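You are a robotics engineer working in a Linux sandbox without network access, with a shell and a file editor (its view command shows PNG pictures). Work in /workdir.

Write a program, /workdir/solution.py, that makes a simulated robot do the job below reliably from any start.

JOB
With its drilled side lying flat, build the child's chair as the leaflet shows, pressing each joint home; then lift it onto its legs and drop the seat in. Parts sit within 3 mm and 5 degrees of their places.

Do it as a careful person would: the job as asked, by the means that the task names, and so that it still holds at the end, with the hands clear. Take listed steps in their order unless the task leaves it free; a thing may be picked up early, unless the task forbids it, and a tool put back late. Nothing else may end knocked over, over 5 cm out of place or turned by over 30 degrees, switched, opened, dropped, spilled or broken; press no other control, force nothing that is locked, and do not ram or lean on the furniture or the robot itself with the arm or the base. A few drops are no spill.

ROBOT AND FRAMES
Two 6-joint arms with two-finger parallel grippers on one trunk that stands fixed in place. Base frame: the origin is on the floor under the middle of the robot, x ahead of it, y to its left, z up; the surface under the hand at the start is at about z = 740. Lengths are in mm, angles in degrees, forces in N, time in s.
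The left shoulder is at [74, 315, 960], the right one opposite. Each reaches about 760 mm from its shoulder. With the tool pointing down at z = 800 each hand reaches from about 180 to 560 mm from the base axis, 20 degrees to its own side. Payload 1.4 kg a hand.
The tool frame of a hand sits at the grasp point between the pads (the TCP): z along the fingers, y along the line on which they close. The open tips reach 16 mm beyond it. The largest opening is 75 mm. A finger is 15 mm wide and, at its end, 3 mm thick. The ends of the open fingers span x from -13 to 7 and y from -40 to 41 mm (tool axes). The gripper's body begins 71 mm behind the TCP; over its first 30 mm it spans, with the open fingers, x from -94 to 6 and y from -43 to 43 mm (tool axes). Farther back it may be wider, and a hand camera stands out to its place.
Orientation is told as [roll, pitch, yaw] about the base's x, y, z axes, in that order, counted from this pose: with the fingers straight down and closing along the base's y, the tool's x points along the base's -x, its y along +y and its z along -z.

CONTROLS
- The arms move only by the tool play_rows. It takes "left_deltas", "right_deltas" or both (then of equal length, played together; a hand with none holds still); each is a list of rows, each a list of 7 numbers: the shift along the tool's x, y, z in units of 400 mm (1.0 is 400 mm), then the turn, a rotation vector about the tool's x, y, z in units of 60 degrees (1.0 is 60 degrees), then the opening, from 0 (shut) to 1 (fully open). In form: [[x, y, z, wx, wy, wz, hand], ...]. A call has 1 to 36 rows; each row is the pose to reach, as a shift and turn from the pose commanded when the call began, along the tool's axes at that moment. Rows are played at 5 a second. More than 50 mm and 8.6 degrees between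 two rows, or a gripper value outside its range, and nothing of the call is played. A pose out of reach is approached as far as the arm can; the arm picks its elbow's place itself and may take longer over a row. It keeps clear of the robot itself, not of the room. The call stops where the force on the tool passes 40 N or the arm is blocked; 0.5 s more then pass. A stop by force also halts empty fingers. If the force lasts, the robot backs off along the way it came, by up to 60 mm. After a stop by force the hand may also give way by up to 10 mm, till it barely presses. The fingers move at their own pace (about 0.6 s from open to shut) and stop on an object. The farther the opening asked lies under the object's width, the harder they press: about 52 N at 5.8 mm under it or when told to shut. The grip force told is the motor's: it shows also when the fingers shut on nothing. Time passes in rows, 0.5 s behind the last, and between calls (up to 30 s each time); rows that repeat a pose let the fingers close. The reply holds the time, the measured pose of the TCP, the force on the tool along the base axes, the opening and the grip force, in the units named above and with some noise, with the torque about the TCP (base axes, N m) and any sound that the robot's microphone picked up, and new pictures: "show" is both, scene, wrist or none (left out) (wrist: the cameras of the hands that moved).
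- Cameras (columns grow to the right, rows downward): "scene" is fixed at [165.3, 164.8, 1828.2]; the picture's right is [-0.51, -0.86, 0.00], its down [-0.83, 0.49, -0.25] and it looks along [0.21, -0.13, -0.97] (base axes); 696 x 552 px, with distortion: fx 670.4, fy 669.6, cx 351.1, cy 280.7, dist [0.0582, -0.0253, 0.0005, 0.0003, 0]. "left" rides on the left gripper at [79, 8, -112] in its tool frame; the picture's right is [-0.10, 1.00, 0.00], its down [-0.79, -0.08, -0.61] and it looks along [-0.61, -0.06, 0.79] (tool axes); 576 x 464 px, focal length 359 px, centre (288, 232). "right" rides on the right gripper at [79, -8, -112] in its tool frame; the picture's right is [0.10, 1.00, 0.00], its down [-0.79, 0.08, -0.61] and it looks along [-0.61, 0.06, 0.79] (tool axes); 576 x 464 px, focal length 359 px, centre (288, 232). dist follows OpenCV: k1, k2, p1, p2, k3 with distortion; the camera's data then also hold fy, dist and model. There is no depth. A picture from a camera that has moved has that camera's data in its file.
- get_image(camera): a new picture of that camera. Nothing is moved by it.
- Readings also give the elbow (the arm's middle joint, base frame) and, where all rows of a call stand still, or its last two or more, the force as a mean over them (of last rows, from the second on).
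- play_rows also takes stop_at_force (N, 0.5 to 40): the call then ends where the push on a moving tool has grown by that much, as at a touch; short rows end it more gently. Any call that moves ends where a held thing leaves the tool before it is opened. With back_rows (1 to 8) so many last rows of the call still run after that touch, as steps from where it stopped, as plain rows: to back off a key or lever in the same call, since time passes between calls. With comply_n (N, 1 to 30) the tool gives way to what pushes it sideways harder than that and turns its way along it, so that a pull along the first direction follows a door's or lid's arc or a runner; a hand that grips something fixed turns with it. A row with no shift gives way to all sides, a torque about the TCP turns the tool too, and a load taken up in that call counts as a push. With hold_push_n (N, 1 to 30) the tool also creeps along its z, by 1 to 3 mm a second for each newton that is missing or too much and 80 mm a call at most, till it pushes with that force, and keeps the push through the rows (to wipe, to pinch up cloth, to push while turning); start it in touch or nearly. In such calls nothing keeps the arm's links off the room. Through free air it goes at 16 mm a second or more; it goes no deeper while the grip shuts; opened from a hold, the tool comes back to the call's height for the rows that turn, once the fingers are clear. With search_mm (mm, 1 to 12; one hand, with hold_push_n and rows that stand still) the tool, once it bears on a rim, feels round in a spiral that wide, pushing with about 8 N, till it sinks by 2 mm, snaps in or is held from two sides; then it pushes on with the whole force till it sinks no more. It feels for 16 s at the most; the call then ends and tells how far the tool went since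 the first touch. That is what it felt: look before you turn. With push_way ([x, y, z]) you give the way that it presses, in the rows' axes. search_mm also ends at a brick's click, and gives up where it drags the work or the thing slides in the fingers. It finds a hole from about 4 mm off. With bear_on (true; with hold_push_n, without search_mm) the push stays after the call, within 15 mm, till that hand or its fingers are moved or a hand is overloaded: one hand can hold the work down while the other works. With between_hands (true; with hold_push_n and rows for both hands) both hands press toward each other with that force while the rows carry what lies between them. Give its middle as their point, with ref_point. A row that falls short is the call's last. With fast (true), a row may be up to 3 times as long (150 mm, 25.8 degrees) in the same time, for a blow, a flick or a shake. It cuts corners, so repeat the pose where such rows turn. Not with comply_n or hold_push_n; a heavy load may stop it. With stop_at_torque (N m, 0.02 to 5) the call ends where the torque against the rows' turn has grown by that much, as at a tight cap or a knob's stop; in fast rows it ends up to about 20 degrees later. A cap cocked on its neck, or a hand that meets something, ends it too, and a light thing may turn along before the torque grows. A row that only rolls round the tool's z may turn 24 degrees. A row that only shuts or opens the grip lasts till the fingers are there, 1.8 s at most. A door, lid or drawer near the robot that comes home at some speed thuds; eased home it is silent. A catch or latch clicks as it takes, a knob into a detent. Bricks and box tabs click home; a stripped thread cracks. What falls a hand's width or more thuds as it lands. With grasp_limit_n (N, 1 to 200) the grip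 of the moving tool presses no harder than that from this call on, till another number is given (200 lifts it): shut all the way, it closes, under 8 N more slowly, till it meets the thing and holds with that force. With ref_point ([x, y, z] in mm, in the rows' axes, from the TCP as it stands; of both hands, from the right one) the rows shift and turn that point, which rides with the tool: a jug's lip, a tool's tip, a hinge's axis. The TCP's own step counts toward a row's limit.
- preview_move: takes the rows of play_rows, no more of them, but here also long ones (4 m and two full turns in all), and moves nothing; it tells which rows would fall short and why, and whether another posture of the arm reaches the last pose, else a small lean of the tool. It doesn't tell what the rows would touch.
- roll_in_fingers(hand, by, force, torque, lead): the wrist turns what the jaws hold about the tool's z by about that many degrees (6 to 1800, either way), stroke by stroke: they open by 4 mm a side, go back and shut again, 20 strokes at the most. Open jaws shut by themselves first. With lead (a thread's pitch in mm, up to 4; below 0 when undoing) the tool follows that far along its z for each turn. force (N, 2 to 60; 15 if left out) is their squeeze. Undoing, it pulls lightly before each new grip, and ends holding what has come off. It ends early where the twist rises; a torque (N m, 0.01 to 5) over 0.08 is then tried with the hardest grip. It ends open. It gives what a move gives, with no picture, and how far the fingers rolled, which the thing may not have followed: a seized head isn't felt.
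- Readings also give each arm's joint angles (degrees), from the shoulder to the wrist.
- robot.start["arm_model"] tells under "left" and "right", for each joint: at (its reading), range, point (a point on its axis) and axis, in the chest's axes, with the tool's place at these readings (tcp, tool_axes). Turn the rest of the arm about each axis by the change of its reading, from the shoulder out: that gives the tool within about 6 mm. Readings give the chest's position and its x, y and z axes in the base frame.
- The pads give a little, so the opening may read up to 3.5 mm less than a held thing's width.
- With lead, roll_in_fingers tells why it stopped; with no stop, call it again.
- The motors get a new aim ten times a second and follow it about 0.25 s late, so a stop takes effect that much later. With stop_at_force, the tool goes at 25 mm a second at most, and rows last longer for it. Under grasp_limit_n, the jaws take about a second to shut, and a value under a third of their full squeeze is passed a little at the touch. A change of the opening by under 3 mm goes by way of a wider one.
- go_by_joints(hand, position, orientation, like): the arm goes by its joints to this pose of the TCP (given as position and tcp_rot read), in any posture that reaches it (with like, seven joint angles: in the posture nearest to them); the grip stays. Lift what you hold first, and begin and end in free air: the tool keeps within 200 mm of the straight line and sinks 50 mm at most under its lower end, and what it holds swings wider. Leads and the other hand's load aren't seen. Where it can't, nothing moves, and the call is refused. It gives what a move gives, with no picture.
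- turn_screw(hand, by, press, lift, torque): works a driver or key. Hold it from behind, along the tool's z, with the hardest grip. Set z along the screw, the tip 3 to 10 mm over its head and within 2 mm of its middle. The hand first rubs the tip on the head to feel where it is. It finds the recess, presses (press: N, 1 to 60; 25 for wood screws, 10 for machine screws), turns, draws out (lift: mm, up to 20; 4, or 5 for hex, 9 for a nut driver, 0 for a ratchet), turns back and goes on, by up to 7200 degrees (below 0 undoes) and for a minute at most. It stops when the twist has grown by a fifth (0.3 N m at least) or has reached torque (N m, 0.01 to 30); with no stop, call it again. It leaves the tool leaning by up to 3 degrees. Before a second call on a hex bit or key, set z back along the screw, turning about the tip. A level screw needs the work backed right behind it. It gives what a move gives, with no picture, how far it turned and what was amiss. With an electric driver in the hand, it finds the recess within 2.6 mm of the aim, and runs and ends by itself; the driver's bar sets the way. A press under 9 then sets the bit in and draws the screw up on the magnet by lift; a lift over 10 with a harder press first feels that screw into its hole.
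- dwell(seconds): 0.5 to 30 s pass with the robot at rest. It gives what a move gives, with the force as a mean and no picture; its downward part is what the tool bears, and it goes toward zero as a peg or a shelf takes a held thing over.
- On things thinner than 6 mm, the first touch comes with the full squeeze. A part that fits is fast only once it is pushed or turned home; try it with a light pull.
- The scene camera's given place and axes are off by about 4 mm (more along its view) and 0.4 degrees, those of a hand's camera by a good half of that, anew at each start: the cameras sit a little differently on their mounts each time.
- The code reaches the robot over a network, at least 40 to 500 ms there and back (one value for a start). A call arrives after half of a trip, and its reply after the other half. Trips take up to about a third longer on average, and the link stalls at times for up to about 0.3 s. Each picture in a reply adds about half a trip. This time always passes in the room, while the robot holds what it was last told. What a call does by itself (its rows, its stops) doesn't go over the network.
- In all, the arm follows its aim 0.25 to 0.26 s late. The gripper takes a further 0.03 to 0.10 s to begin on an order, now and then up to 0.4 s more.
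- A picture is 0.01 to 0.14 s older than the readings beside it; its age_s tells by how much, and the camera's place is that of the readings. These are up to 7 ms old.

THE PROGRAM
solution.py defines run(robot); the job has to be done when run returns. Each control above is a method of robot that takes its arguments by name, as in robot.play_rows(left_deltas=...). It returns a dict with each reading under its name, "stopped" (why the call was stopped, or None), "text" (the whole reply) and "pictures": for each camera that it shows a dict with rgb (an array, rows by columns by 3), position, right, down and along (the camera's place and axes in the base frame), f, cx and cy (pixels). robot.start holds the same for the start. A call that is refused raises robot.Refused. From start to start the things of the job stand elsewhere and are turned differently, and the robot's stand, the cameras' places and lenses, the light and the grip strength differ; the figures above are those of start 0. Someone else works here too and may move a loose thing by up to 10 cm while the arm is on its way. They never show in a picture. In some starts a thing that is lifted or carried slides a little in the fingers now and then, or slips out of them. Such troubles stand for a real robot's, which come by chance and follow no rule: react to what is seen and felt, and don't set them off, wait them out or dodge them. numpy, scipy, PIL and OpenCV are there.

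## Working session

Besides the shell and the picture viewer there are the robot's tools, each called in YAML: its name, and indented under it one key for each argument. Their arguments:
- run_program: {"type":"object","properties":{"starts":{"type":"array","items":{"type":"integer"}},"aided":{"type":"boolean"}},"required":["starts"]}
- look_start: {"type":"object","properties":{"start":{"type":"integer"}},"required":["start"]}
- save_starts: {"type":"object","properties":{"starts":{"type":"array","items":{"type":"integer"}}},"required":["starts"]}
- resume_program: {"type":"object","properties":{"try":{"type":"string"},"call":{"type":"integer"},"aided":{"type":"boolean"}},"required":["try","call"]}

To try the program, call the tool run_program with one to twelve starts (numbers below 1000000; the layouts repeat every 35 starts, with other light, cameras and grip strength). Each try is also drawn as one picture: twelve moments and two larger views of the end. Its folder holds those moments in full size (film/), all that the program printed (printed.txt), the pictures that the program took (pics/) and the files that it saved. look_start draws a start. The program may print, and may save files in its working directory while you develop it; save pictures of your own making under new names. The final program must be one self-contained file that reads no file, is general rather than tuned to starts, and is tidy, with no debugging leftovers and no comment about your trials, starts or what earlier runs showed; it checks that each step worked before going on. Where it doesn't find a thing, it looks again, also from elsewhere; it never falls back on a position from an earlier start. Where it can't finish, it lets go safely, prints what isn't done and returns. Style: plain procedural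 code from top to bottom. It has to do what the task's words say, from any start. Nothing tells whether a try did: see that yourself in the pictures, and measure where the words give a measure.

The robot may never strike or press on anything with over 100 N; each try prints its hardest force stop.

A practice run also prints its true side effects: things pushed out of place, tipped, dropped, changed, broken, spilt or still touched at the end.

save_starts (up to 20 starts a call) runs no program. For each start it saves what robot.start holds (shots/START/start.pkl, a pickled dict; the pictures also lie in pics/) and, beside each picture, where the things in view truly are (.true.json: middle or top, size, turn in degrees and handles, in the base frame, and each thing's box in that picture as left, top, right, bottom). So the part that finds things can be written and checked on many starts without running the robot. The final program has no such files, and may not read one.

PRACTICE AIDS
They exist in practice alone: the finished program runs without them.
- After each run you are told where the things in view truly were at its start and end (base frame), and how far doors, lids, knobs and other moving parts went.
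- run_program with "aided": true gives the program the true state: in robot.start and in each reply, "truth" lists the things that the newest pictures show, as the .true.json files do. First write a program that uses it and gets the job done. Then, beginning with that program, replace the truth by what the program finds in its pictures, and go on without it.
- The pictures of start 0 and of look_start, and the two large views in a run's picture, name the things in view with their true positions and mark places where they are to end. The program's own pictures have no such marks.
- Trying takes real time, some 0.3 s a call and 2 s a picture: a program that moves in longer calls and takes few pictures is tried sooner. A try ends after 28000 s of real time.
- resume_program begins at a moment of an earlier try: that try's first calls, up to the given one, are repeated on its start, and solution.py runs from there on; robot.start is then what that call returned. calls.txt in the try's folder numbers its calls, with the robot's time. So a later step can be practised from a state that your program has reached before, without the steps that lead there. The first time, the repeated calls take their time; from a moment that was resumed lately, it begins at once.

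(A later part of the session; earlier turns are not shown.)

```bash
cd /workdir && cat src/h_build.py
```

```text
# ---------------------------------------------------------------- the drilled side


def frame_grasps():
    """Grasps from above, across the pale rail or a leg of a side frame, about where it balances."""
    spots = [(abs(y + 23) / 30, (-28, y, 1), np.pi / 2, 36) for y in (-38, -23, -8)] + [(0.5, (-64, y, 1), 0, 28) for y in (-96, 96)]
    return [(cost + abs(lean) / 150, tool_pose(point, yaw + flip, lean * DEG) @ shift(0, 0, -10), width)
            for cost, point, yaw, width in spots for flip in (0, np.pi) for lean in range(-50, 51, 10)]


def awkwardness(T):
    """Nothing if the arms reach all joints of a side frame at this pose."""
    far = np.linalg.norm((apply(T, (*HOLES[5], 0)) - shoulder("right"))[:2])
    near = max(380, JOB["edge"] + 140)
    return max(0, far - 555) / 30 + max(0, near - T[0, 3]) / 12 + max(0, T[0, 3] - 430) / 20 + max(0, abs(heading(T)) / DEG - 8) / 6


def lay_out_side(robot):
    """Brings the drilled side, feet first, to where the arms reach all its holes."""
    while awkwardness(where("lower")) > 0.5:
        now = where("lower")
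        spots = [pose(rot(2, yaw * DEG), (x, now[1, 3] + y, TABLE + 9))
                 for x in range(380, 441, 12) for y in range(-48, 49, 8) for yaw in (0, 3, -3, 7, -7, 12, -12, 18, -18, 25, -25)]
        spots = list(free_spots("lower", [T for T in spots if awkwardness(T) < awkwardness(now) - 0.4], 9))
        station = [(awkwardness(T) + abs(heading(T)) + cost, T)
                   for cost, some in ((0, free_spots("lower", spots, 20)), (0.4, spots)) for T in some]
        plan = choose(SIDE, "lower", frame_grasps(), [station, [(0, now)]], 40)
        if plan is NO_PLAN:
            return
        carry(robot, plan)


# ---------------------------------------------------------------- dowels


def rail_place(k):
    return shift(*HOLES[k], 119)


def socket(k, top):
    """The part that has a hole, a dowel's pose in it, and its depth."""
    return (f"rail {k}", shift(0, 0, 104), 26) if top else ("lower", shift(*HOLES[k], 15), 14)


def dowel_in(hole):
    base, S, _ = hole
    return next((name for name in bodies() if is_dowel(name) and THINGS[name]["parent"] == base
                 and apart(THINGS[name]["T"], S)[0] < 20), None)


def dowel_grasps(source):
    """Grasps near the top of a dowel, and the poses that it may be taken to have. Of a lying one, x points down."""
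    if source[2, 2] > 0.7:
        return ([(abs(lean - 25) / 60, tool_pose((0, 0, 18), 0, lean * DEG) @ shift(0, 0, -8), 8) for lean in range(-5, 66, 10)],
                [source @ S for S in turns(24)])
    tools = [tool_pose((0, 0, 0), 0, lean * DEG) for lean in range(45, 96, 10)]
    level = pose(rot(2, np.arctan2(source[1, 2], source[0, 2])) @ rot(1, np.pi / 2), source[:3, 3])
    return [(0, shift(*(2.5, 0, 12) - apply(G, (7, 0, 16))) @ G, 8) for G in tools], [level, level @ pose(rot(0, np.pi))]


def plan_dowel(name, source, hole):
    grasps, sources = dowel_grasps(source)
    plans = []
    for hand in SIDE:
        stations = [[(0.3 * abs(wrapped(heading(T) - bearing(hand, T[:3, 3]))) * T[2, 2], T) for T in poses]
                    for poses in (sources, [where(hole[0]) @ hole[1] @ S for S in turns(24)])]
        plans.append(choose([hand], name, grasps, stations, 48))
    return min(plans, key=lambda plan: plan["cost"])


def stands(robot, name, view):
    """Whether a dowel shows where it was put; if it does not in this view, it is looked at from elsewhere."""
    shares = [track(view).get(name, -1)]
    for hand, swerve, dip in ((view["camera"], 0.5, 45), (PARTNER[view["camera"]], 0, 30), (view["camera"], -0.6, 30)):
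        if max(shares) < 0.45:
            park(robot, PARTNER[hand])
            other = look_at(robot, hand, apply(where(name), (0, 0, 14)), 170, swerve, dip * DEG)
            shares.append(track(other).get(name, -1) if other else -1)
    note('placed', shares, truth(name), truth('lower'))  #DEV
    return not 0 <= max(shares) < 0.45


def move_dowel(robot, name, hole):
    base, _, depth = hole
    plan = plan_dowel(name, where(name), hole)
    if plan is NO_PLAN:
        raise Mishap(f"no arm can take {name} to its hole")
    relabel(name, inv(where(name)) @ plan["poses"][0])
    S = inv(where(base)) @ plan["poses"][1]
    hand = grasp(robot, plan)
    lift(robot, hand, 45)
    mate(robot, hand, base, S, [(0, 0, -20)], depth)
    press(robot, hand, where(name)[:3, 3], 8)
    reply = release(robot, hand, base)
    put(name, S, spread(0.3, 0.5), base)
    loosen("lower", lying(2.5, 0.8))
    if not stands(robot, name, view_in(reply, hand)):
        attach(name, None)
        raise missed(name)


def fit_dowel(robot, k, top):
    """Puts a dowel in a hole; one that no arm can take there goes by way of another hole."""
    hole = socket(k, top)
    if dowel_in(hole):
        return
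    spare = [name for name in bodies() if is_dowel(name) and THINGS[name]["parent"] in ("tray", None)]
    if not spare:
        raise Mishap("a dowel is missing")
    name = min(spare, key=lambda name: (THINGS[name]["parent"] == "tray", where(name)[0, 3] + where(name)[1, 3] / 10))
    direct = plan_dowel(name, where(name), hole)["cost"]
    if direct > 1.8:
        stops = [socket(j, top) for j in range(6) if j != k and not dowel_in(socket(j, top))]
        relays = cheapest_first((max(plan_dowel(name, where(name), stop)["cost"],
                                     plan_dowel(name, where(stop[0]) @ stop[1], hole)["cost"]), stop) for stop in stops)
        if relays and relays[0][0] < direct - 0.6:
            move_dowel(robot, name, relays[0][1])
    move_dowel(robot, name, hole)


# ---------------------------------------------------------------- rails


def rail_grasps(name, heights, leans):
    """Grasps across a lying rail. The leans are those of the tool once the rail stands."""
    half = THINGS[name]["solids"][0]["corners"].max(0)
    flat = int(abs(where(name)[2, 1]) > 0.7)
    return [(abs(z) / 400, turns(4)[flat] @ tool_pose((min(0, half[flat] - 20), 0, z), 0, lean * DEG, roll), 2 * half[1 - flat])
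            for z in heights for lean in leans for roll in (0, np.pi)]


def either_way(T, cost=0.0):
    return [(cost, T @ S) for S in turns(2)]


def plan_squaring(k, T):
    grasps = [(abs(lean) / 100 + 0.1 * (n % 2), tool_pose((0, 0, 102), n * np.pi / 2, lean * DEG), (18, RAIL_WIDTHS[k])[n % 2])
              for n in range(4) for lean in range(-60, 71, 10)]
    ends = [(0.2 * apart(end, T)[1], end) for _, end in either_way(where("lower") @ rail_place(k))]
    return choose(SIDE, f"rail {k}", grasps, [[(0, T)], ends], 0)


def plan_standing(k, sources):
    grasps = rail_grasps(f"rail {k}", (-60, -30, 0, 30, 60, 90), range(35, 116, 10))
    stands = [where("lower") @ rail_place(k) @ S for S in turns(24)[:12]]
    stands = either_way(stands[0]) + cheapest_first(option for T in stands[1:] for option in either_way(T, 0.7 + plan_squaring(k, T)["cost"]))
    return choose(SIDE, f"rail {k}", grasps, [stands, [option for cost, T in sources for option in either_way(T, cost)]], 50)


def plan_rail_laying(name, spot):
    grasps = [(cost, S @ G, width) for cost, G, width in rail_grasps(name, (-90, -50, 0, 50, 90), range(60, 121, 15)) for S in turns(2)
              if (where(name) @ S)[2, :3] @ G[:3, 2] < 0]
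    return choose(SIDE, name, grasps, [[(0, spot)], [(0, where(name))]], 40)


def slip_on_dowel(robot, hand, S):
    mate(robot, hand, "lower", shift(0, 0, 7) @ S, [(0, 0, -110)], 19, [(0, 0, z) for z in (-130, -114)])


def leave_rail(robot, hand, k):
    """Lets go of a rail on its dowel. Till it has snapped home it may lean and turn."""
    name, reply = f"rail {k}", release(robot, hand, "lower")
    put(name, rail_place(k) @ pose(rot(2, heading(THINGS[name]["T"]))), spread((0.5, 0.5, 0.4), (0.15, 0.15, 3)), "lower")
    THINGS[name]["fast"] = HEARD["snap"]
    if not HEARD["snap"]:
        loosen(name, spread(0.7, 3.5), where(name) @ shift(0, 0, -110))
    loosen("lower", lying(2.5, 0.8))
    seen = sees(view_in(reply, hand), name)
    note('left', HEARD, untwist(inv(rail_place(k)) @ THINGS[name]["T"]) / spread(1, 1), truth(name), truth('lower'))  #DEV
    if not seen:
        raise missed(name)


def askew(name):
    return abs(wrapped(heading(inv(where("lower")) @ where(name)), np.pi))


def shift_rail(robot, k, gap, gain):
    name = f"rail {k}"
    now = where(name)
    spots = (pose(rot(2, yaw) @ now[:3, :3], (x, y, now[2, 3]))
             for x, y, yaw in RANDOM.uniform((250, -600, -np.pi), (650, 400, np.pi), (6000, 3)))
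    lay_handier(robot, name, free_spots(name, spots, gap), plan_rail_laying, lambda sources: plan_standing(k, sources), gain)


def stand_rail(robot, k):
    """Stands a rail on its dowel. If it is in line it is pressed home, else let go of before it can snap."""
    name = f"rail {k}"
    plan = plan_standing(k, [(0, where(name))])
    if plan["cost"] > 3.3:
        shift_rail(robot, k, 18, 0.8)
        plan = plan_standing(k, [(0, where(name))])
    if plan is NO_PLAN:
        beside = cheapest_first((apart(where(f"rail {j}"), where(name))[0], j) for j in range(6)
                                if j != k and not rides_on(f"rail {j}", "lower"))
        if beside and JOB["setbacks"]:
            shift_rail(robot, beside[0][1], 35, -np.inf)
        raise Mishap(f"no arm can take {name} to its dowel")
    relabel(name, inv(where(name)) @ plan["poses"][1])
    S = inv(where("lower")) @ plan["poses"][0]
    hand = grasp(robot, plan)
    lift(robot, hand, 50)
    HEARD["snap"] = False
    slip_on_dowel(robot, hand, S)
    if askew(name) < 2 * DEG:
        ease(robot, hand, holding_at(hand, "lower", S), pace=5)
        snap_home(robot, hand, where(name)[:3, 3], (8, 13))
    leave_rail(robot, hand, k)


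def square_rail(robot, k):
    """Takes a standing rail by its top, turns it in line with the leg and presses it home.
    One that has given trouble is first lifted off and put on its dowel anew."""
    name = f"rail {k}"
    plan, back = plan_squaring(k, where(name)), inv(where("lower"))
    loosen(name, spread(0, (1.5, 1.5, 1)) * (2 if JOB["setbacks"] else 1), where(name) @ shift(0, 0, -110))
    HEARD["snap"] = False
    hand = grasp(robot, plan)
    S = back @ plan["poses"][1]
    ARMS[hand]["burden"] = heft(hand)
    glide(robot, hand, shift(0, 0, 5) @ where(hand))
    if THINGS[name]["presses"]:
        loosen(name, spread(0.5, 2.5), where(hand))
        glide(robot, hand, shift(0, 0, 35) @ where(hand))
        slip_on_dowel(robot, hand, S)
    for _ in range(3):
        if not HEARD["snap"]:
            reply = ease(robot, hand, holding_at(hand, "lower", shift(0, 0, 6) @ S), "wrist", pace=10)
            loosen("lower", lying(1.5, 0.5))
            check_hold(hand, view_in(reply, hand))
            note('twisted', untwist(inv(where("lower") @ S) @ where(name)) / spread(1, 1), truth(name), truth('lower'))  #DEV
            if askew(name) < 1.5 * DEG:
                ease(robot, hand, holding_at(hand, "lower", S), pace=5)
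                snap_home(robot, hand, where(name)[:3, 3], (12, 20))
                break
    THINGS[name]["presses"] += 1
    leave_rail(robot, hand, k)


def in_place(name, S):
    distance, angle = apart(where(name), where("lower") @ S)
    return distance < 1.8 and angle < 2.5 * DEG


def fit_rail(robot, k):
    """A rail counts as home if it was heard to snap, or if it stands true after being pressed twice."""
    def home():
        return rail["fast"] or rail["presses"] > 1 and any(in_place(f"rail {k}", S) for _, S in either_way(rail_place(k)))

    rail = THINGS[f"rail {k}"]
    if rail["parent"] != "lower":
        rail.update(fast=False, presses=0)
        stand_rail(robot, k)
    if not home():
        square_rail(robot, k)
    if not home():
        raise Mishap(f"rail {k} does not snap home")


# ---------------------------------------------------------------- the second side

UPPER_PLACE = shift(0, 0, 238)


def plan_upper(sources):
    return choose(SIDE, "upper", frame_grasps(), [[(0, where("lower") @ UPPER_PLACE)], sources], 36)


def plan_frame_laying(name, spot):
    return choose(SIDE, name, frame_grasps(), [[(0, spot)], [(0, where(name))]], 40)


def fit_upper(robot):
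    now = where("upper")
    if THINGS["upper"]["parent"] == "lower":
        return
    if plan_upper([(0, now)])["cost"] > 3:
        spots = (shift(x, y, 0) @ now @ pose(rot(2, yaw)) for x, y, yaw in RANDOM.normal(size=(4000, 3)) * (80, 80, 0.5))
        lay_handier(robot, "upper", free_spots("upper", spots, 15), plan_frame_laying, plan_upper)
    hand = grasp(robot, plan_upper([(0, where("upper"))]))
    lift(robot, hand, 50)
    checkpoint('upper held')  #DEV
    HEARD["snap"] = False
    mate(robot, hand, "lower", shift(0, 0, 1) @ UPPER_PLACE, np.c_[HOLES, np.full(6, -9)][[2, 3, 5]], 13, np.c_[HOLES, np.full(6, -25)])
    checkpoint('upper on')  #DEV
    snap_home(robot, hand, where(hand)[:3, 3], (12, 20))
    reply = release(robot, hand, "lower")
    put("upper", UPPER_PLACE, spread((0.5, 0.5, 3), (1, 1, 0.2)), "lower")
    loosen("lower", lying(2.5, 0.8))
    track(view_in(reply, hand))
    note('upper', HEARD, untwist(inv(UPPER_PLACE) @ THINGS["upper"]["T"]) / spread(1, 1), truth("upper"), truth('lower'))  #DEV


def press_joint(robot, k):
    """Presses the second side down on a rail with shut fingertips."""
    def tips(yaw, lean, height):
        return tool_pose(apply(where("upper"), (*HOLES[k], 9 + height)), yaw, lean) @ shift(-7, 0, -16)

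    options = []
    for hand in SIDE:
        around, ahead = obstacles(hand, parked=True), bearing(hand, tips(0, 0, 0)[:3, 3])
        for swerve, lean in itertools.product(np.arange(-30, 31, 15) * DEG, np.arange(5, 66, 10) * DEG):
            T = tips(ahead + swerve, lean, 30)
            options.append((abs(swerve) + abs(lean - 0.25) + strain(hand, T) + crowding(hand, T, around, 0), hand, ahead + swerve, lean))
    if not cheapest_first(options):
        raise Mishap(f"no arm reaches joint {k}")
    _, hand, yaw, lean = cheapest_first(options)[0]
    note('plan', 'joint', hand, float(_), lean / DEG)  #DEV
    park(robot, PARTNER[hand])
    ARMS[hand]["opening"] = 0
    reply = travel(robot, hand, joints_for(hand, tips(yaw, lean, 30)), "wrist")
    loosen("lower", lying(2, 0.6))
    track(view_in(reply, hand))
    ease(robot, hand, tips(yaw, lean, 0))
    press(robot, hand, apply(where("upper"), (*HOLES[k], 9)), min(24, 12 / np.sin(lean)))
    glide(robot, hand, tips(yaw, lean, 35))
    note('joint', k, HEARD, truth("upper"))  #DEV


def press_joints(robot):
    for k in (0, 2, 3, 1, 4, 5):
        press_joint(robot, k)
    loosen("upper", spread((0, 0, 0.5), (0.15, 0.15, 0)))
    track(look_from_above(robot, apply(where("upper"), (*HOLES[1], 0)), 280))
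    note('pressed', untwist(inv(UPPER_PLACE) @ THINGS["upper"]["T"]) / spread(1, 1))  #DEV
    if not in_place("upper", UPPER_PLACE):
        loosen("upper", spread((0, 0, 3), (1, 1, 0)))
        raise Mishap("the second side does not sit home")
    HEARD["pop"] = False


# ---------------------------------------------------------------- standing the chair up, and its seat

SEAT_PLACE = pose(np.array([[0, 0, 1], [-1, 0, 0], [0, -1, 0]]), (-1, 2, 119))
SEAT_CORNERS = np.array([(112, 108, -4), (112, -108, -4), (-78, 0, -4)])
SKEW = 5 * DEG
FEET = np.array(list(itertools.product([-200], (-110, 110), (-9, 247))))


def seat_grasps():
    """Grasps of the seat's front edge that point about at its middle."""
    return [(abs(y) / 300 + abs(swerve), tool_pose((-103, y, -4.5), np.arctan2(-y, 103) + swerve, np.pi / 2, roll), 9)
            for y in (-70, -35, 0, 35, 70) for swerve in (-0.2, 0, 0.2) for roll in (-np.pi / 2, np.pi / 2)]


def tipped_about(point, degrees):
    """Raises the seat's front and lowers its back."""
    return pose(rot(1, degrees * DEG), point) @ inv(shift(*point))


def seat_tilts():
    """A wrist that cannot lie level takes the seat at a slant; the seat then tips to suit the fingers."""
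    return [(dip / 30, where("seat") @ tipped_about((-103, 0, -4.5), dip)) for dip in range(0, 25, 6)]


def plan_seat():
    return choose(SIDE, "seat", seat_grasps(), [seat_tilts()] + [[(0, where("lower") @ seat_at(24, out))] for out in (0, 30)], 20)


def seat_effort(holds, around, T):
    """The cost of bringing the seat to the chair at the pose T, in the best of these holds."""
    far, near = (T @ seat_at(20, out) for out in (70, 0))
    options = cheapest_first((cost + sum(strain(hand, S @ G, inv(G)[:3, 3], 3) for S in (far, near)), hand, G) for cost, hand, G in holds)
    return min((cost + crowding(hand, far @ G, around[hand], 26) for cost, hand, G in options[:2]), default=np.inf)


def chair_grasps():
    """Grasps of a side frame's own seat rail, from outside or from the seat's side, in line with the centre of mass,
    and of a back leg. A rail between the frames is no handle: the chair's weight can turn it on its dowels."""
    grasps = [(abs(lean) / 100, S @ tool_pose((0, 0, 0), yaw, lean * DEG), 36) for yaw in (-np.pi / 2, np.pi / 2)
              for S in (shift(-28, -34, 238), pose(rot(0, np.pi), (-28, -34, 0))) for lean in (-12, 12, *range(-40, 41, 8))]
    grasps += [(0.5, pose(rot(1, np.pi / 2), (-26, -26, z)) @ tool_pose((0, 0, 0), -np.pi / 2, lean * DEG), 15)
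               for z in (0.5, 238.5) for lean in (32, 36)]
    return grasps + [(0.5 + abs(lean) / 100, tool_pose((3 + max(lean, 0) / 8, -96, 240), 0, lean * DEG), 28) for lean in (-15, 0, 15, 30)]


def chair_spots():
    """Free poses for the chair, standing or lying, each with the cost of putting the seat in there."""
    def rated(spots):
        return [(seat_effort(holds, around, T), T) for T in free_spots("lower", (T for T in spots if on_table(apply(T, FEET), 30)), 26)]

    plans = (choose([hand], "seat", [option], [seat_tilts()], 60) for hand in SIDE for option in seat_grasps())
    holds = cheapest_first((plan["cost"], plan["hand"], plan["G"]) for plan in plans if plan is not NO_PLAN)[:12]
    around = {hand: obstacles(hand, "lower", parked=True) for hand in SIDE}
    spots = rated(pose(rot(2, yaw) @ rot(1, -np.pi / 2), (x, y, TABLE + 200)) @ shift(0, 0, -119)
                  for x, y, yaw in RANDOM.uniform((300, -500, -np.pi), (680, 420, np.pi), (10000, 3)))
    spots += rated(shift(x, y, 0) @ T @ pose(rot(0, yaw)) for _, T in cheapest_first(spots)[:50]
                   for x, y, yaw in RANDOM.normal(size=(12, 3)) * (30, 30, 0.12))
    flat = (pose(rot(2, yaw), (x, y, TABLE + 9)) for x, y, yaw in RANDOM.uniform((250, -400, -np.pi), (600, 400, np.pi), (16000, 3)))
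    return spots + [(np.inf, T) for T in itertools.islice(free_spots("lower", flat, 20), 500)]


def hops(costs, efforts):
    """The cheapest series of (hold, spot, next spot) from spot 0 on. Each hold has its costs at all spots,
    and an effort remains at the last spot."""
    left = efforts
    for _ in range(5):
        onward = (costs + left).min(1)
        left = np.minimum(efforts, (costs + onward[:, None]).min(0) + 1)
    series, spot = [], 0
    while left[spot] < efforts[spot]:
        hold = np.argmin(costs[:, spot] + onward)
        series.append((hold, spot, np.argmin(costs[hold] + left)))
        spot = series[-1][2]
    return series


def plan_chair_moves(options):
    """Plans that take the chair from the first of these rated spots to a good one. The costs are guessed from
    the arms' reach, and worked out in full only along the series that looks best."""
    def plan(hold, *places):
        return choose([holds[hold][0]], "lower", [holds[hold][1]], [[(0, spots[k])] for k in places], rises[list(places)])

    def guess(hand, G, T, rise):
        cost = strain(hand, T @ G)
        return cost if cost == np.inf else cost + strain(hand, shift(0, 0, rise) @ T @ G, apply(inv(G), centre), weight)

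    efforts, spots = map(np.array, zip(*options))
    holds, (centre, weight) = list(itertools.product(SIDE, chair_grasps())), heft("lower")
    rises = np.where(spots[:, 2, 0] > 0.9, 38, 20)
    costs = np.array([[cost / 2 + guess(hand, G, *place) for place in zip(spots, rises)] for hand, (cost, G, _) in holds])
    known, blocked = set(), 0
    while len(known) < 4000 and blocked < 8:
        series = hops(costs, efforts)
        unknown = {(hold, k) for hold, *places in series for k in places} - known
        for hold, k in unknown:
            costs[hold, k] = plan(hold, k)["cost"] - holds[hold][1][0] / 2
        known |= unknown
        if not unknown:
            stuck = next((hold for hold, here, there in series if not has_way(plan(hold, there, here))), None)
            note('hops', len(known), len(spots), [(round(float(costs[g, i]), 1), round(float(costs[g, j]), 1), round(float(efforts[j]), 1)) for g, i, j in series], stuck)  #DEV
            if stuck is None:
                return [plan(hold, there, here) for hold, here, there in series]
            costs[stuck], blocked = np.inf, blocked + 1
    return []


def seat_cost():
    return plan_seat()["cost"] if where("lower")[2, 0] > 0.9 else np.inf


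def stand_up(robot):
    """Lifts the chair onto its legs, in as many moves as it takes to get it to where a hand can bring the seat."""
    spots = chair_spots()
    for _ in range(6):
        plans = plan_chair_moves([(seat_cost(), where("lower"))] + spots)
        if plans:
            carry(robot, plans[0])
            note('chair', apply(where("lower"), (0, 0, 119)), np.arctan2(*where("lower")[1::-1, 1]) / DEG // 1); checkpoint('chair set down')  #DEV
        if len(plans) < 2 and seat_cost() < np.inf:
            return
        if not plans:
            break
    raise Mishap("the chair cannot be stood where an arm can bring the seat")


def seat_at(up, out, lead=1, side=0, skew=0):
    """The seat's pose in the chair, raised and drawn forward. Of the two corners that pass between the back legs,
    lead names one; side shifts the seat that way, and a skew holds the other corner back."""
    x, y, _ = SEAT_CORNERS[0]
    return shift(up, out, 0) @ SEAT_PLACE @ pose(rot(2, -lead * skew), (x, lead * (y + side), 0)) @ shift(-x, -lead * y, 0)


def seat_height():
    """How far the seat's highest cleat is above its place. One that rests on a rail is 14 mm above."""
    return offsets("seat", "lower", SEAT_PLACE, np.vstack([s["corners"] for s in SEAT[2:]]))[:, 0].max()


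def take_seat(robot):
    """Lifts the seat from its stand, or draws it off the chair. Gives the hand."""
    plan = plan_seat()
    if plan is NO_PLAN:
        raise Mishap("no arm can take the seat to the chair")
    tilt, on_chair = inv(where("seat")) @ plan["poses"][0], rides_on("seat", "lower")
    hand = grasp(robot, dict(plan, G=tilt @ plan["G"]))
    put("seat", inv(plan["G"]), np.zeros(6), hand)
    loosen("seat", spread((2.5, 0.5, 2.5), 2), where(hand))
    lift(robot, hand, 16 if on_chair else 50 + 200 * tilt[0, 2])
    if on_chair:
        ARMS[hand]["source"] = None, where("seat stand")
        draw_seat_out(robot, hand)
    return hand


def draw_seat_out(robot, hand):
    for out in (8 + offsets("seat", "lower", SEAT_PLACE, SEAT_CORNERS)[:, 1].max(), 48):
        ease(robot, hand, holding_at(hand, "lower", seat_at(26, out)))


def thread_seat(robot, hand, watcher, lead):
    """Takes the seat's back between the back legs, one corner after the other. Tells whether both got in."""
    if not line_up(robot, hand, "lower", seat_at(26, 36, lead, -5, SKEW), SEAT_CORNERS[:2], watcher, [2]):
        return False
    checkpoint('seat lined up')  #DEV
    for side, skew in ((-5, SKEW), (2, SKEW), (2, 0)):
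        reply = ease(robot, hand, holding_at(hand, "lower", seat_at(25, 17, lead, side, skew)), "none" if skew else "wrist", pace=4)
    loosen("lower", lying(5, 2))
    loosen("seat", spread((1, 0.3, 1), (0.5, 1.5, 0.5)), where(hand))
    seen = check_hold(hand, picture(robot, watcher)).get("lower", 1) > 0.5
    check_hold(hand, view_in(reply, hand))
    note('threaded', seen, offsets("seat", "lower", SEAT_PLACE, SEAT_CORNERS).ravel(), truth("seat"), truth("lower"))  #DEV
    return seen and offsets("seat", "lower", SEAT_PLACE, SEAT_CORNERS[:2])[:, 1].max() < 24.5


def sink_seat(robot, hand, watcher):
    """Lowers the seat till the cleats under it are between the rails. Tells whether they are."""
    line_up(robot, hand, "lower", seat_at(21, 4), SEAT_CORNERS, watcher, [2])
    for radius in (0, 3, 6):
        if radius:
            stir(robot, hand, holding_at(hand, "lower", seat_at(8, 3)), where(hand)[:3, 3], radius)
        check_hold(hand, view_in(ease(robot, hand, holding_at(hand, "lower", seat_at(3, 3)), "wrist", pace=4), hand))
        note('seat down', seat_height(), offsets("seat", "lower", SEAT_PLACE, SEAT_CORNERS).ravel(), truth("seat"))  #DEV
        if seat_height() < 11.5:
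            return True
    return False


def let_seat_drop(robot, hand):
    """Rests the seat's back on its rail and opens the fingers so high up that the lower one cannot strike the front rail.
    Then it eases the front down on that finger and draws it out."""
    def tipped(degrees):
        return holding_at(hand, "lower", seat_at(0, 3) @ tipped_about((96, 0, -9), degrees))

    ARMS[hand].update(burden=(np.zeros(3), 1.5), bias=ARMS[hand]["empty bias"])
    for _ in range(2):
        ease(robot, hand, tipped(5), learn=0.6, pace=4)
    note('seat tipped', offsets("seat", "lower", SEAT_PLACE, SEAT_CORNERS).ravel(), truth("seat"))  #DEV
    set_jaws(robot, hand, ARMS[hand]["width"] + 6)
    ease(robot, hand, tipped(3), pace=2)
    note('seat eased', offsets("seat", "lower", SEAT_PLACE, SEAT_CORNERS).ravel(), truth("seat"))  #DEV
    return release(robot, hand, "lower", 6, where("lower")[:3, :2] @ (0.1, 1))


def lower_seat(robot):
    """Slides the seat's notches round the back legs and lowers it onto the rails."""
    hand = take_seat(robot)
    lead = min((1, -1), key=lambda lead: strain(hand, holding_at(hand, "lower", seat_at(25, 30, lead, 0, SKEW))))
    watcher = bring_near(robot, hand, "lower", seat_at(45, 65), SEAT_CORNERS + 10 * UP)
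    for swerve in (0.6, -0.6, None):
        if thread_seat(robot, hand, watcher, lead) and sink_seat(robot, hand, watcher):
            break
        draw_seat_out(robot, hand)
        if swerve is None:
            raise Mishap("the seat does not go in")
        loosen("lower", lying(5, 2))
        view = watch(robot, hand, SEAT_CORNERS + 10 * UP, swerve)
        watcher, lead = view["camera"], -lead
        if check_hold(hand, view).get("lower", 1) < 0.5:
            raise missed("lower")
    checkpoint('seat down')  #DEV
    reply = let_seat_drop(robot, hand)
    put("seat", seat_at(0, 4), spread((4, 4, 3), 1), "lower")
    loosen("lower", lying(3, 1))
    track(picture(robot, watcher))
    track(view_in(reply, hand))
    note('seat left', untwist(inv(SEAT_PLACE) @ THINGS["seat"]["T"]) / spread(1, 1), truth("seat"), truth("lower"))  #DEV


def push_seat_home(robot):
    """The fingers draw the seat forward as they leave; their tips push it back against the legs."""
    def tips(out):
        reach = max(G[0, :3] @ (x, 0, 16) for x in (-4, 7))
        return where("lower") @ SEAT_PLACE @ shift(-9 - reach - out, 0, 1) @ G

    plan = choose(SIDE, "seat", seat_grasps(), [[(0, where("lower") @ seat_at(0, 48))]], 0)
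    if plan is NO_PLAN:
        raise Mishap("no arm can push the seat home")
    hand, G = plan["hand"], plan["G"]
    park(robot, PARTNER[hand])
    ARMS[hand]["opening"] = 4
    track(view_in(travel(robot, hand, joints_for(hand, tips(28)), "wrist"), hand))
    ease(robot, hand, tips(-6), pace=4)
    reply = glide(robot, hand, tips(30), "wrist")
    put("seat", seat_at(THINGS["seat"]["T"][0, 3] - SEAT_PLACE[0, 3], 1), spread(3, 1), "lower")
    loosen("lower", lying(3, 1))
    track(view_in(reply, hand))


def drop_seat_in(robot):
    if not rides_on("seat", "lower") or seat_height() > 6 or JOB["setbacks"] > 2:
        lower_seat(robot)
    for swerve in (0, 0.6, -0.6):
        if seat_height() < 6:
            push_seat_home(robot)
        loosen("seat", spread(5, 1.5))
        share = track(look_from_above(robot, where("seat")[:3, 3], 280, swerve)).get("seat", 0)
        track(picture(robot, "scene"))
        note('seat pushed', share, untwist(inv(SEAT_PLACE) @ THINGS["seat"]["T"]) / spread(1, 1), truth("seat"), truth("lower"))  #DEV
        if share > 0.7 and in_place("seat", SEAT_PLACE):
            return
    raise Mishap("the seat does not lie in its place")
```

```bash
cd /workdir && cat src/i_run.py src/f_look.py
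```

```text
# ---------------------------------------------------------------- the whole job

TRIES = 6


def reachable(hand, poses):
    """The first of these poses to which a hand can take what it holds."""
    around = obstacles(hand, parked=True)
    for T in poses:
        tools = [holding_at(hand, None, shift(0, 0, z) @ T) for z in (0, 45)]
        if all(strain(hand, P) < 1 and crowding(hand, P, around, ARMS[hand]["gap"] + SPARE) < np.inf for P in tools):
            return T
    raise Mishap(f"the {hand} hand finds no place for what it holds")


def put_back(robot, hand):
    """Returns what a hand holds to where it came from, or lays it near there."""
    name, (base, S) = ARMS[hand]["holds"], ARMS[hand]["source"]
    if apart(where(name), where(base) @ S)[0] < 15:
        release(robot, hand, base)
        return
    glide(robot, hand, shift(0, 0, 35) @ where(hand), pace=8)
    park(robot, PARTNER[hand])
    if base is None:
        moves = RANDOM.normal(size=(600, 3)) * np.linspace((10, 10, 0.1), (200, 200, 2), 600)
        if name == "seat":
            spots = (S @ pose(rot(2, yaw)) @ tipped_about((48, 0, -9), dip) for dip in (0, 10, 20) for yaw in moves[:, 2])
        else:
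            spots = free_spots(name, (shift(x, y, 0) @ pose(rot(2, yaw) @ S[:3, :3], S[:3, 3]) for x, y, yaw in moves), 15)
        set_down(robot, hand, reachable(hand, itertools.chain([S], spots)))
        return
    if is_dowel(name):
        S = inv(where(base)) @ reachable(hand, (where(base) @ S @ turn for turn in turns(24)))
    mate(robot, hand, base, S, [(0, 0, -20)], 26 if base.startswith("rail") else 16)
    release(robot, hand, base)


def empty_hand(robot, hand):
    """Puts back what a hand still holds, or notes that it is gone, and gets the fingers clear."""
    arm = ARMS[hand]
    if has_lost(hand):
        attach(arm["holds"], None)
        THINGS[arm["holds"]]["lost"] = True
        arm.update(holds=None, burden=NO_BURDEN)
    if arm["holds"]:
        put_back(robot, hand)
    arm["bias"] = np.zeros(6)
    if clearance(hand, arm["q"], obstacles(hand), 18) < 18:
        if arm["opening"] == 0:
            set_jaws(robot, hand, arm["gap"] + 12)
        draw_back(robot, hand)


def persist(robot, step, *arguments):
    """Does a step; where it goes amiss, takes stock and tries again. Tells whether it got done."""
    note('STEP', step.__name__, arguments)  #DEV
    for JOB["setbacks"] in range(TRIES):
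        try:
            if JOB["setbacks"]:
                for hand in SIDE:
                    empty_hand(robot, hand)
            if JOB["setbacks"] or any(thing["suspect"] for thing in THINGS.values()):
                note('REVIEW', [n for n in THINGS if THINGS[n]["suspect"]])  #DEV
                review(robot)
            step(robot, *arguments)
            checkpoint(step.__name__)  #DEV
            return True
        except (Mishap, robot.Refused) as trouble:
            print(f"Setback: {trouble}.")
            note('SETBACK', step.__name__, arguments, trouble); checkpoint('setback')  #DEV
    return False


def stand_back(robot):
    """Puts down what the hands still hold and takes them out of the way."""
    for move, hand in itertools.product((empty_hand, empty_hand, park), SIDE):
        try:
            move(robot, hand)
        except (Mishap, robot.Refused) as trouble:
            print(f"While standing back: {trouble}.")


def run(robot):
    stages = [("lay out the drilled side", lay_out_side, [()]),
              ("put six dowels in it", fit_dowel, [(k, False) for k in (5, 4, 1, 3, 0, 2)]),
              ("press on the seat rails", fit_rail, [(0,), (1,)]),
              ("press on the stretchers", fit_rail, [(2,), (3,)]),
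              ("press on the back rails", fit_rail, [(5,), (4,)]),
              ("put six dowels in the rails", fit_dowel, [(k, True) for k in (5, 4, 1, 3, 0, 2)]),
              ("put on the second side", fit_upper, [()]),
              ("press its joints home", press_joints, [()]),
              ("lift the chair onto its legs", stand_up, [()]),
              ("drop the seat in", drop_seat_in, [()])]
    try:
        survey(robot)
    except (Mishap, robot.Refused) as trouble:
        print(f"Not done: the whole job ({trouble}).")
        return
    try:
        while stages and all(persist(robot, stages[0][1], *arguments) for arguments in stages[0][2]):
            stages.pop(0)
    finally:
        stand_back(robot)
    undone = [words for words, _, _ in stages] + ["press home a joint that was heard to come apart"] * HEARD["pop"]
    print("Not done: " + "; ".join(undone) + "." if undone else "The chair stands, with its seat in.")
# ---------------------------------------------------------------- looking around

JOB = {"setbacks": 0}
SURVEY = (((15, -8, 98, 78, 0, 0), (-30, -20, 112, 80, 0, 0)), ((-20, -15, 105, 80, 0, 0), (-3, -20, 112, 80, 0, 0)),
          ((-50, 0, 90, 75, 0, 0), (-20, 12, 80, 80, 0, 70)), ((-35, 12, 80, 80, 0, 70), (-25, 12, 80, 80, 0, -70)),
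          ((-15, 12, 80, 80, 0, -70), (20, -15, 105, 80, 0, 0)), ((60, -25, 85, 70, 0, 0), (45, 5, 85, 75, 0, 0)),
          ((100, -25, 85, 70, 0, 0), (-100, -25, 85, 70, 0, 0)), ((0, -40, 100, 80, 0, 0), (0, -40, 100, 80, 0, 0)))


def picture(robot, camera):
    return make_view(camera, robot.get_image(camera=camera)["pictures"][camera])


def view_in(reply, camera):
    return make_view(camera, reply["pictures"][camera])


def viewpoint(hand, points, distance, way):
    """Joint readings from which a hand's camera sees the points unhindered, looking about along way."""
    target, around, load = np.mean(points, axis=0), obstacles(hand), cargo(hand)
    shapes = [(where(n), THINGS[n]["solids"]) for n in bodies()] + present_arm(PARTNER[hand])
    for count, stretch, margin in ((700, 1.45, 55), (1500, 1.6, 42), (3000, 1.7, 30)):
        options = []
        for _ in range(count):
            yaw, lean, roll = RANDOM.uniform((-70, -25, -110), (70, 80, 110)) * DEG
            T, far = tool_pose((0, 0, 0), bearing(hand, target) + yaw, lean, roll), distance * RANDOM.uniform(0.95, stretch) ** 2
            sight = T[:3, :3] @ rot(0, RANDOM.uniform(-1, 1) * (55 - margin) * DEG) @ (-0.34, 0, 0.94)
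            T[:3, 3] = target - far * sight - T[:3, :3] @ THINGS[hand + " camera"]["T"][:3, 3]
            q = inverse(hand, T)
            if leeway(q) > 6 * DEG:
                cost = np.linalg.norm(sight - way) + np.log(far) + 0.08 * np.abs(q - ARMS[hand]["q"]).sum()
                options.append((cost, T, target - far * sight))
        for _, T, eye in sorted(options, key=lambda option: option[0]):
            q = joints_for(hand, T)
            if clearance(hand, q, around, margin, load) >= margin and (cast(shapes, eye, points - eye)[0] > 0.93).mean() > 0.6:
                return q
    return None


def downward(yaw, dip):
    return np.array([np.cos(yaw) * np.cos(dip), np.sin(yaw) * np.cos(dip), -np.sin(dip)])


def look_at(robot, hand, points, distance, swerve=0.0, dip=55 * DEG):
    """Takes a hand's camera to where it sees the points. Gives the view, or None."""
    points = np.atleast_2d(points)
    q = viewpoint(hand, points, distance, downward(bearing(hand, points[0]) + swerve, dip))
    return None if q is None else view_in(travel(robot, hand, q, "wrist"), hand)


def discover(views, name, solids, rests, turn, allowed):
    """Enters a thing where the views show it, unless it is known already."""
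    if name not in bodies():
        put(name, np.eye(4), np.zeros(6), solids=solids)
        T = best_fit(views, name, rests, turn, allowed)
        if T is None:
            THINGS[name]["lost"] = True
        else:
            put(name, T, lying(6, 1.5))
    return name in bodies()


def convex(mask):
    image = np.zeros(mask.shape, np.uint8)
    cv2.fillConvexPoly(image, cv2.convexHull(cv2.findNonZero(mask.astype(np.uint8))), 1)
    return image > 0


def calibrate(replies):
    """Learns from the wrist pictures of earlier replies, beginning with those that show the most."""
    shots = []
    for reply, hand in itertools.product(replies, SIDE):
        take_readings(reply)
        view = view_in(reply, hand)
        if THINGS[hand + " camera"].get("sighted", 0) < 3:
            THINGS[hand + " camera"]["sighted"] = THINGS[hand + " camera"].get("sighted", 0) + sight_fingers(view)
        shots.append((outline(view, parts_known())["weight"].sum(), reply, view))
    for _, reply, view in sorted(shots, key=lambda shot: -shot[0]):
        take_readings(reply)
        track(view)
    take_readings(replies[-1])
    return [view for _, _, view in shots]


def plug_marks(views, name):
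    """How pale a frame is at its holes: plugs show on the side that has none."""
    pale = []
    for view in views:
        seen, pixels = in_picture(view, apply(inv(view["T"]) @ where(name), np.c_[HOLES, np.full(6, 9)][None]))
        pale.extend(sample(view["kinds"], pixels)[seen & (sample(view["hidden"].astype(np.uint8), pixels) == 0), PALE])
    return np.mean(pale)


def enter_dowels(views):
    """The tray is nearly square: its dowels tell which way it lies."""
    def wood(T):
        masks = [silhouette(view, [(T @ shift(x, y, 25), DOWEL) for x, y in SOCKETS]) & ~view["hidden"] for view in views]
        return sum((view["kinds"][..., 3] * mask).sum() for view, mask in zip(views, masks)) / sum(m.sum() for m in masks)

    note('tray', [wood(where("tray") @ S) for S in turns(4)[:2]])  #DEV
    put("tray", max((where("tray") @ S for S in turns(4)[:2]), key=wood), lying(3, 1))
    for k, (x, y) in enumerate(SOCKETS):
        put(f"dowel {k}", shift(x, y, 25), spread(0.3, 0.5), "tray", DOWEL)


def enter_room(mat):
    """Notes the table's near edge and fences off the wall behind it and all beyond the parts that is not bare mat."""
    parts = grown(footprint([(where(n), THINGS[n]["solids"]) for n in parts_known()]), 22)
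    free = ~grown(~grown(mat | parts, 8), 8)
    JOB["table"], JOB["edge"] = convex(mat), GRID[np.argmax(mat.sum(1) > 40), 0, 0]
    first = np.searchsorted(GRID[:, 0, 0], JOB["edge"] + 150)
    ends = GRID[first + np.argmin(np.vstack([free[first:-1], np.zeros(free.shape[1], bool)]), axis=0), 0, 0]
    strips = [(ends[k:k + 10].min(), GRID[0, k, 1]) for k in range(0, len(ends), 10) if ends[k:k + 10].min() > JOB["edge"] + 160]
    runs = [np.array(list(run)).T for _, run in itertools.groupby(strips, lambda strip: (strip[0] // 30, strip[1] // 140))]
    wall = GRID[mat.sum(1) > 40, 0, 0][-1] - 10
    fence = [box((wall, wall + 300), 1200, (TABLE, 2000))]
    fence += [box((x.min(), wall), (y[0], y[-1] + 20), (TABLE, 1000)) for x, y in runs if x.min() < wall - 10]
    used, foreign = GRID[0, parts.any(0), 1], GRID[0, ~free[first - 40:first + 80].all(0), 1]
    fence += [box((JOB["edge"], wall), y, (TABLE, TABLE + 70))
              for y in ((-900, max(foreign[foreign < used[0]], default=-760)), (min(foreign[foreign > used[-1]], default=660), 900))]
    put("room", np.eye(4), np.zeros(6), solids=fence)
    note('edge', JOB['edge'], [tuple(s['corners'][0, :2].astype(int).tolist()) for s in fence], fence[-2]['corners'][-1, 1])  #DEV


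def digest(start, replies):
    """Finds all parts, and the errors of the arms, from the pictures of the survey."""
    views = [merged_scene([start] + replies)]
    for _ in range(2):
        table = convex(mat_map(views))
        for name, solids, height in (("seat", SEAT, 69), ("lower", FRAME, 9), ("upper", FRAME, 9)):
            discover(views, name, solids, [S @ shift(0, 0, TABLE + height) for S in turns(8)], np.pi / 4, table)
        if not parts_known():
            raise Mishap("no part of the chair is in sight")
        track(views[0])
        del views[1:]
        views += calibrate(replies)
        if len(parts_known()) == 3:
            break
    table = convex(mat_map(views))
    discover([v for v in views if v["camera"] != "right"], "tray", TRAY, [shift(0, 0, TABLE)], np.pi / 2, table)
    for k in (4, 5, 0, 1, 2, 3):
        rest = pose(rot(1, np.pi / 2), (0, 0, TABLE + RAIL_WIDTHS[k] / 2))
        discover([v for v in views if v["camera"] != "left"], f"rail {k}", RAILS[RAIL_WIDTHS[k]], [rest], np.pi, table)
    return views


def survey(robot):
    """Looks at the table from several sides, and from further ones if something is missing."""
    begin_belief(robot.start)
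    for offset in (0, 12, -12):
        replies = []
        for joints in SURVEY:
            rows = {hand: list(rows_along(hand, [ARMS[hand]["aim"], (q + offset * np.eye(6)[0]) * DEG], 44))
                    for hand, q in zip(SIDE, joints)}
            replies.append(play(robot, {hand: aims + aims[-1:] * SETTLING_ROWS for hand, aims in rows.items()}, "both"))
        _pk.dump((robot.start, replies), open('survey.pkl', 'wb'))  #DEV
        views = digest(robot.start, replies)
        missing = [name for name, thing in THINGS.items() if thing["lost"]]
        if not missing:
            break
    else:
        raise Mishap("not found: " + ", ".join(missing))
    conclude(views)


def conclude(views):
    note('plugs', plug_marks(views, "lower"), plug_marks(views, "upper"))  #DEV
    if plug_marks(views, "lower") > plug_marks(views, "upper"):
        THINGS["lower"], THINGS["upper"] = THINGS["upper"], THINGS["lower"]
    for k in range(6):
        relabel(f"rail {k}", pose(rot(0, np.pi * (where(f"rail {k}")[0, 2] > 0))))
    enter_dowels([view for view in views if view["camera"] == "left"])
    enter_room(mat_map(views))
    put("seat stand", where("seat"), np.zeros(6), solids=SEAT_STAND)


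def sees(view, name):
    """Whether a view shows a thing, a part fixed to it or the holder of a dowel about where it is expected."""
    shares = track(view)
    if is_dowel(name) and shares.get(THINGS[name]["parent"], 0) >= 0.5:
        return True
    return shares.get(name, max((share for part, share in shares.items() if rides_on(part, name)), default=0)) >= 0.5


def look_from_above(robot, point, distance, swerve=0.0):
    """A view of a point from the nearer hand that can have one."""
    for hand in sorted(SIDE, key=lambda hand: np.linalg.norm(point - shoulder(hand))):
        park(robot, PARTNER[hand])
        view = look_at(robot, hand, point + 20 * UP, distance, swerve, 65 * DEG)
        if view:
            return view
    return picture(robot, "scene")


def ways_to_lie(name):
    """The poses in which a thing may rest, how far it may be turned from these, and its symmetries."""
    solids = THINGS[name]["solids"]
    if solids is DOWEL or name.startswith("rail"):
        rests = [pose(rot(1, np.pi / 2)) @ S for S in turns(4)[:2]] if name.startswith("rail") else [pose(rot(1, np.pi / 2)), np.eye(4)]
        return ([shift(0, 0, TABLE - apply(T, solids[0]["corners"])[:, 2].min()) @ T for T in rests], np.pi,
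                [np.eye(4), pose(rot(0, np.pi))])
    if solids is TRAY:
        return [shift(0, 0, TABLE)], np.pi / 2, turns(4)
    return [S @ shift(0, 0, TABLE + (69 if solids is SEAT else 9)) for S in turns(8)], np.pi / 4, turns(1)


def find_again(robot, name, scene):
    """Looks for a loose thing, first about where it was, then all over the table."""
    last, (rests, turn, symmetries) = where(name), ways_to_lie(name)
    views, allowed = [scene], grown(JOB["table"], 20)
    for radius, swerve in ((160, 0), (300, 0.8), (1500, -0.8)):
        views.append(look_from_above(robot, last[:3, 3], 300, swerve))
        track(views[-1])
        if THINGS["upper"]["parent"] == name:
            T = best_slide(views, name, min(radius, 300))
        else:
            T = best_fit(views, name, rests, turn, allowed & (np.linalg.norm(GRID - last[:2, 3], axis=2) < radius))
        if T is not None:
            put(name, min((T @ S for S in symmetries), key=lambda T: apart(T, last)[1]), lying(4, 2))
            found = sees(look_from_above(robot, T[:3, 3], 230, -swerve), name)
            note('found again', name, found, last[:3, 3], where(name)[:3, 3], truth(name))  #DEV
            if found:
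                return
            allowed &= np.linalg.norm(GRID - T[:2, 3], axis=2) > 15
            THINGS[name]["lost"] = True


def review(robot):
    """Looks over the table with the arms out of the way, and finds what is no longer where it was."""
    for hand in SIDE:
        park(robot, hand)
    loose = [name for name in parts_known() if THINGS[name]["parent"] is None]
    for name in loose:
        loosen(name, lying(3, 1))
    scene = picture(robot, "scene")
    shares = track(scene)
    for name in loose:
        THINGS[name]["lost"] = THINGS[name]["suspect"] or shares.get(name, 1) < 0.5
    for name in sorted((name for name in THINGS if THINGS[name]["lost"]), key=lambda name: -THINGS[name]["solids"][0]["radius"]):
        find_again(robot, name, scene)
```

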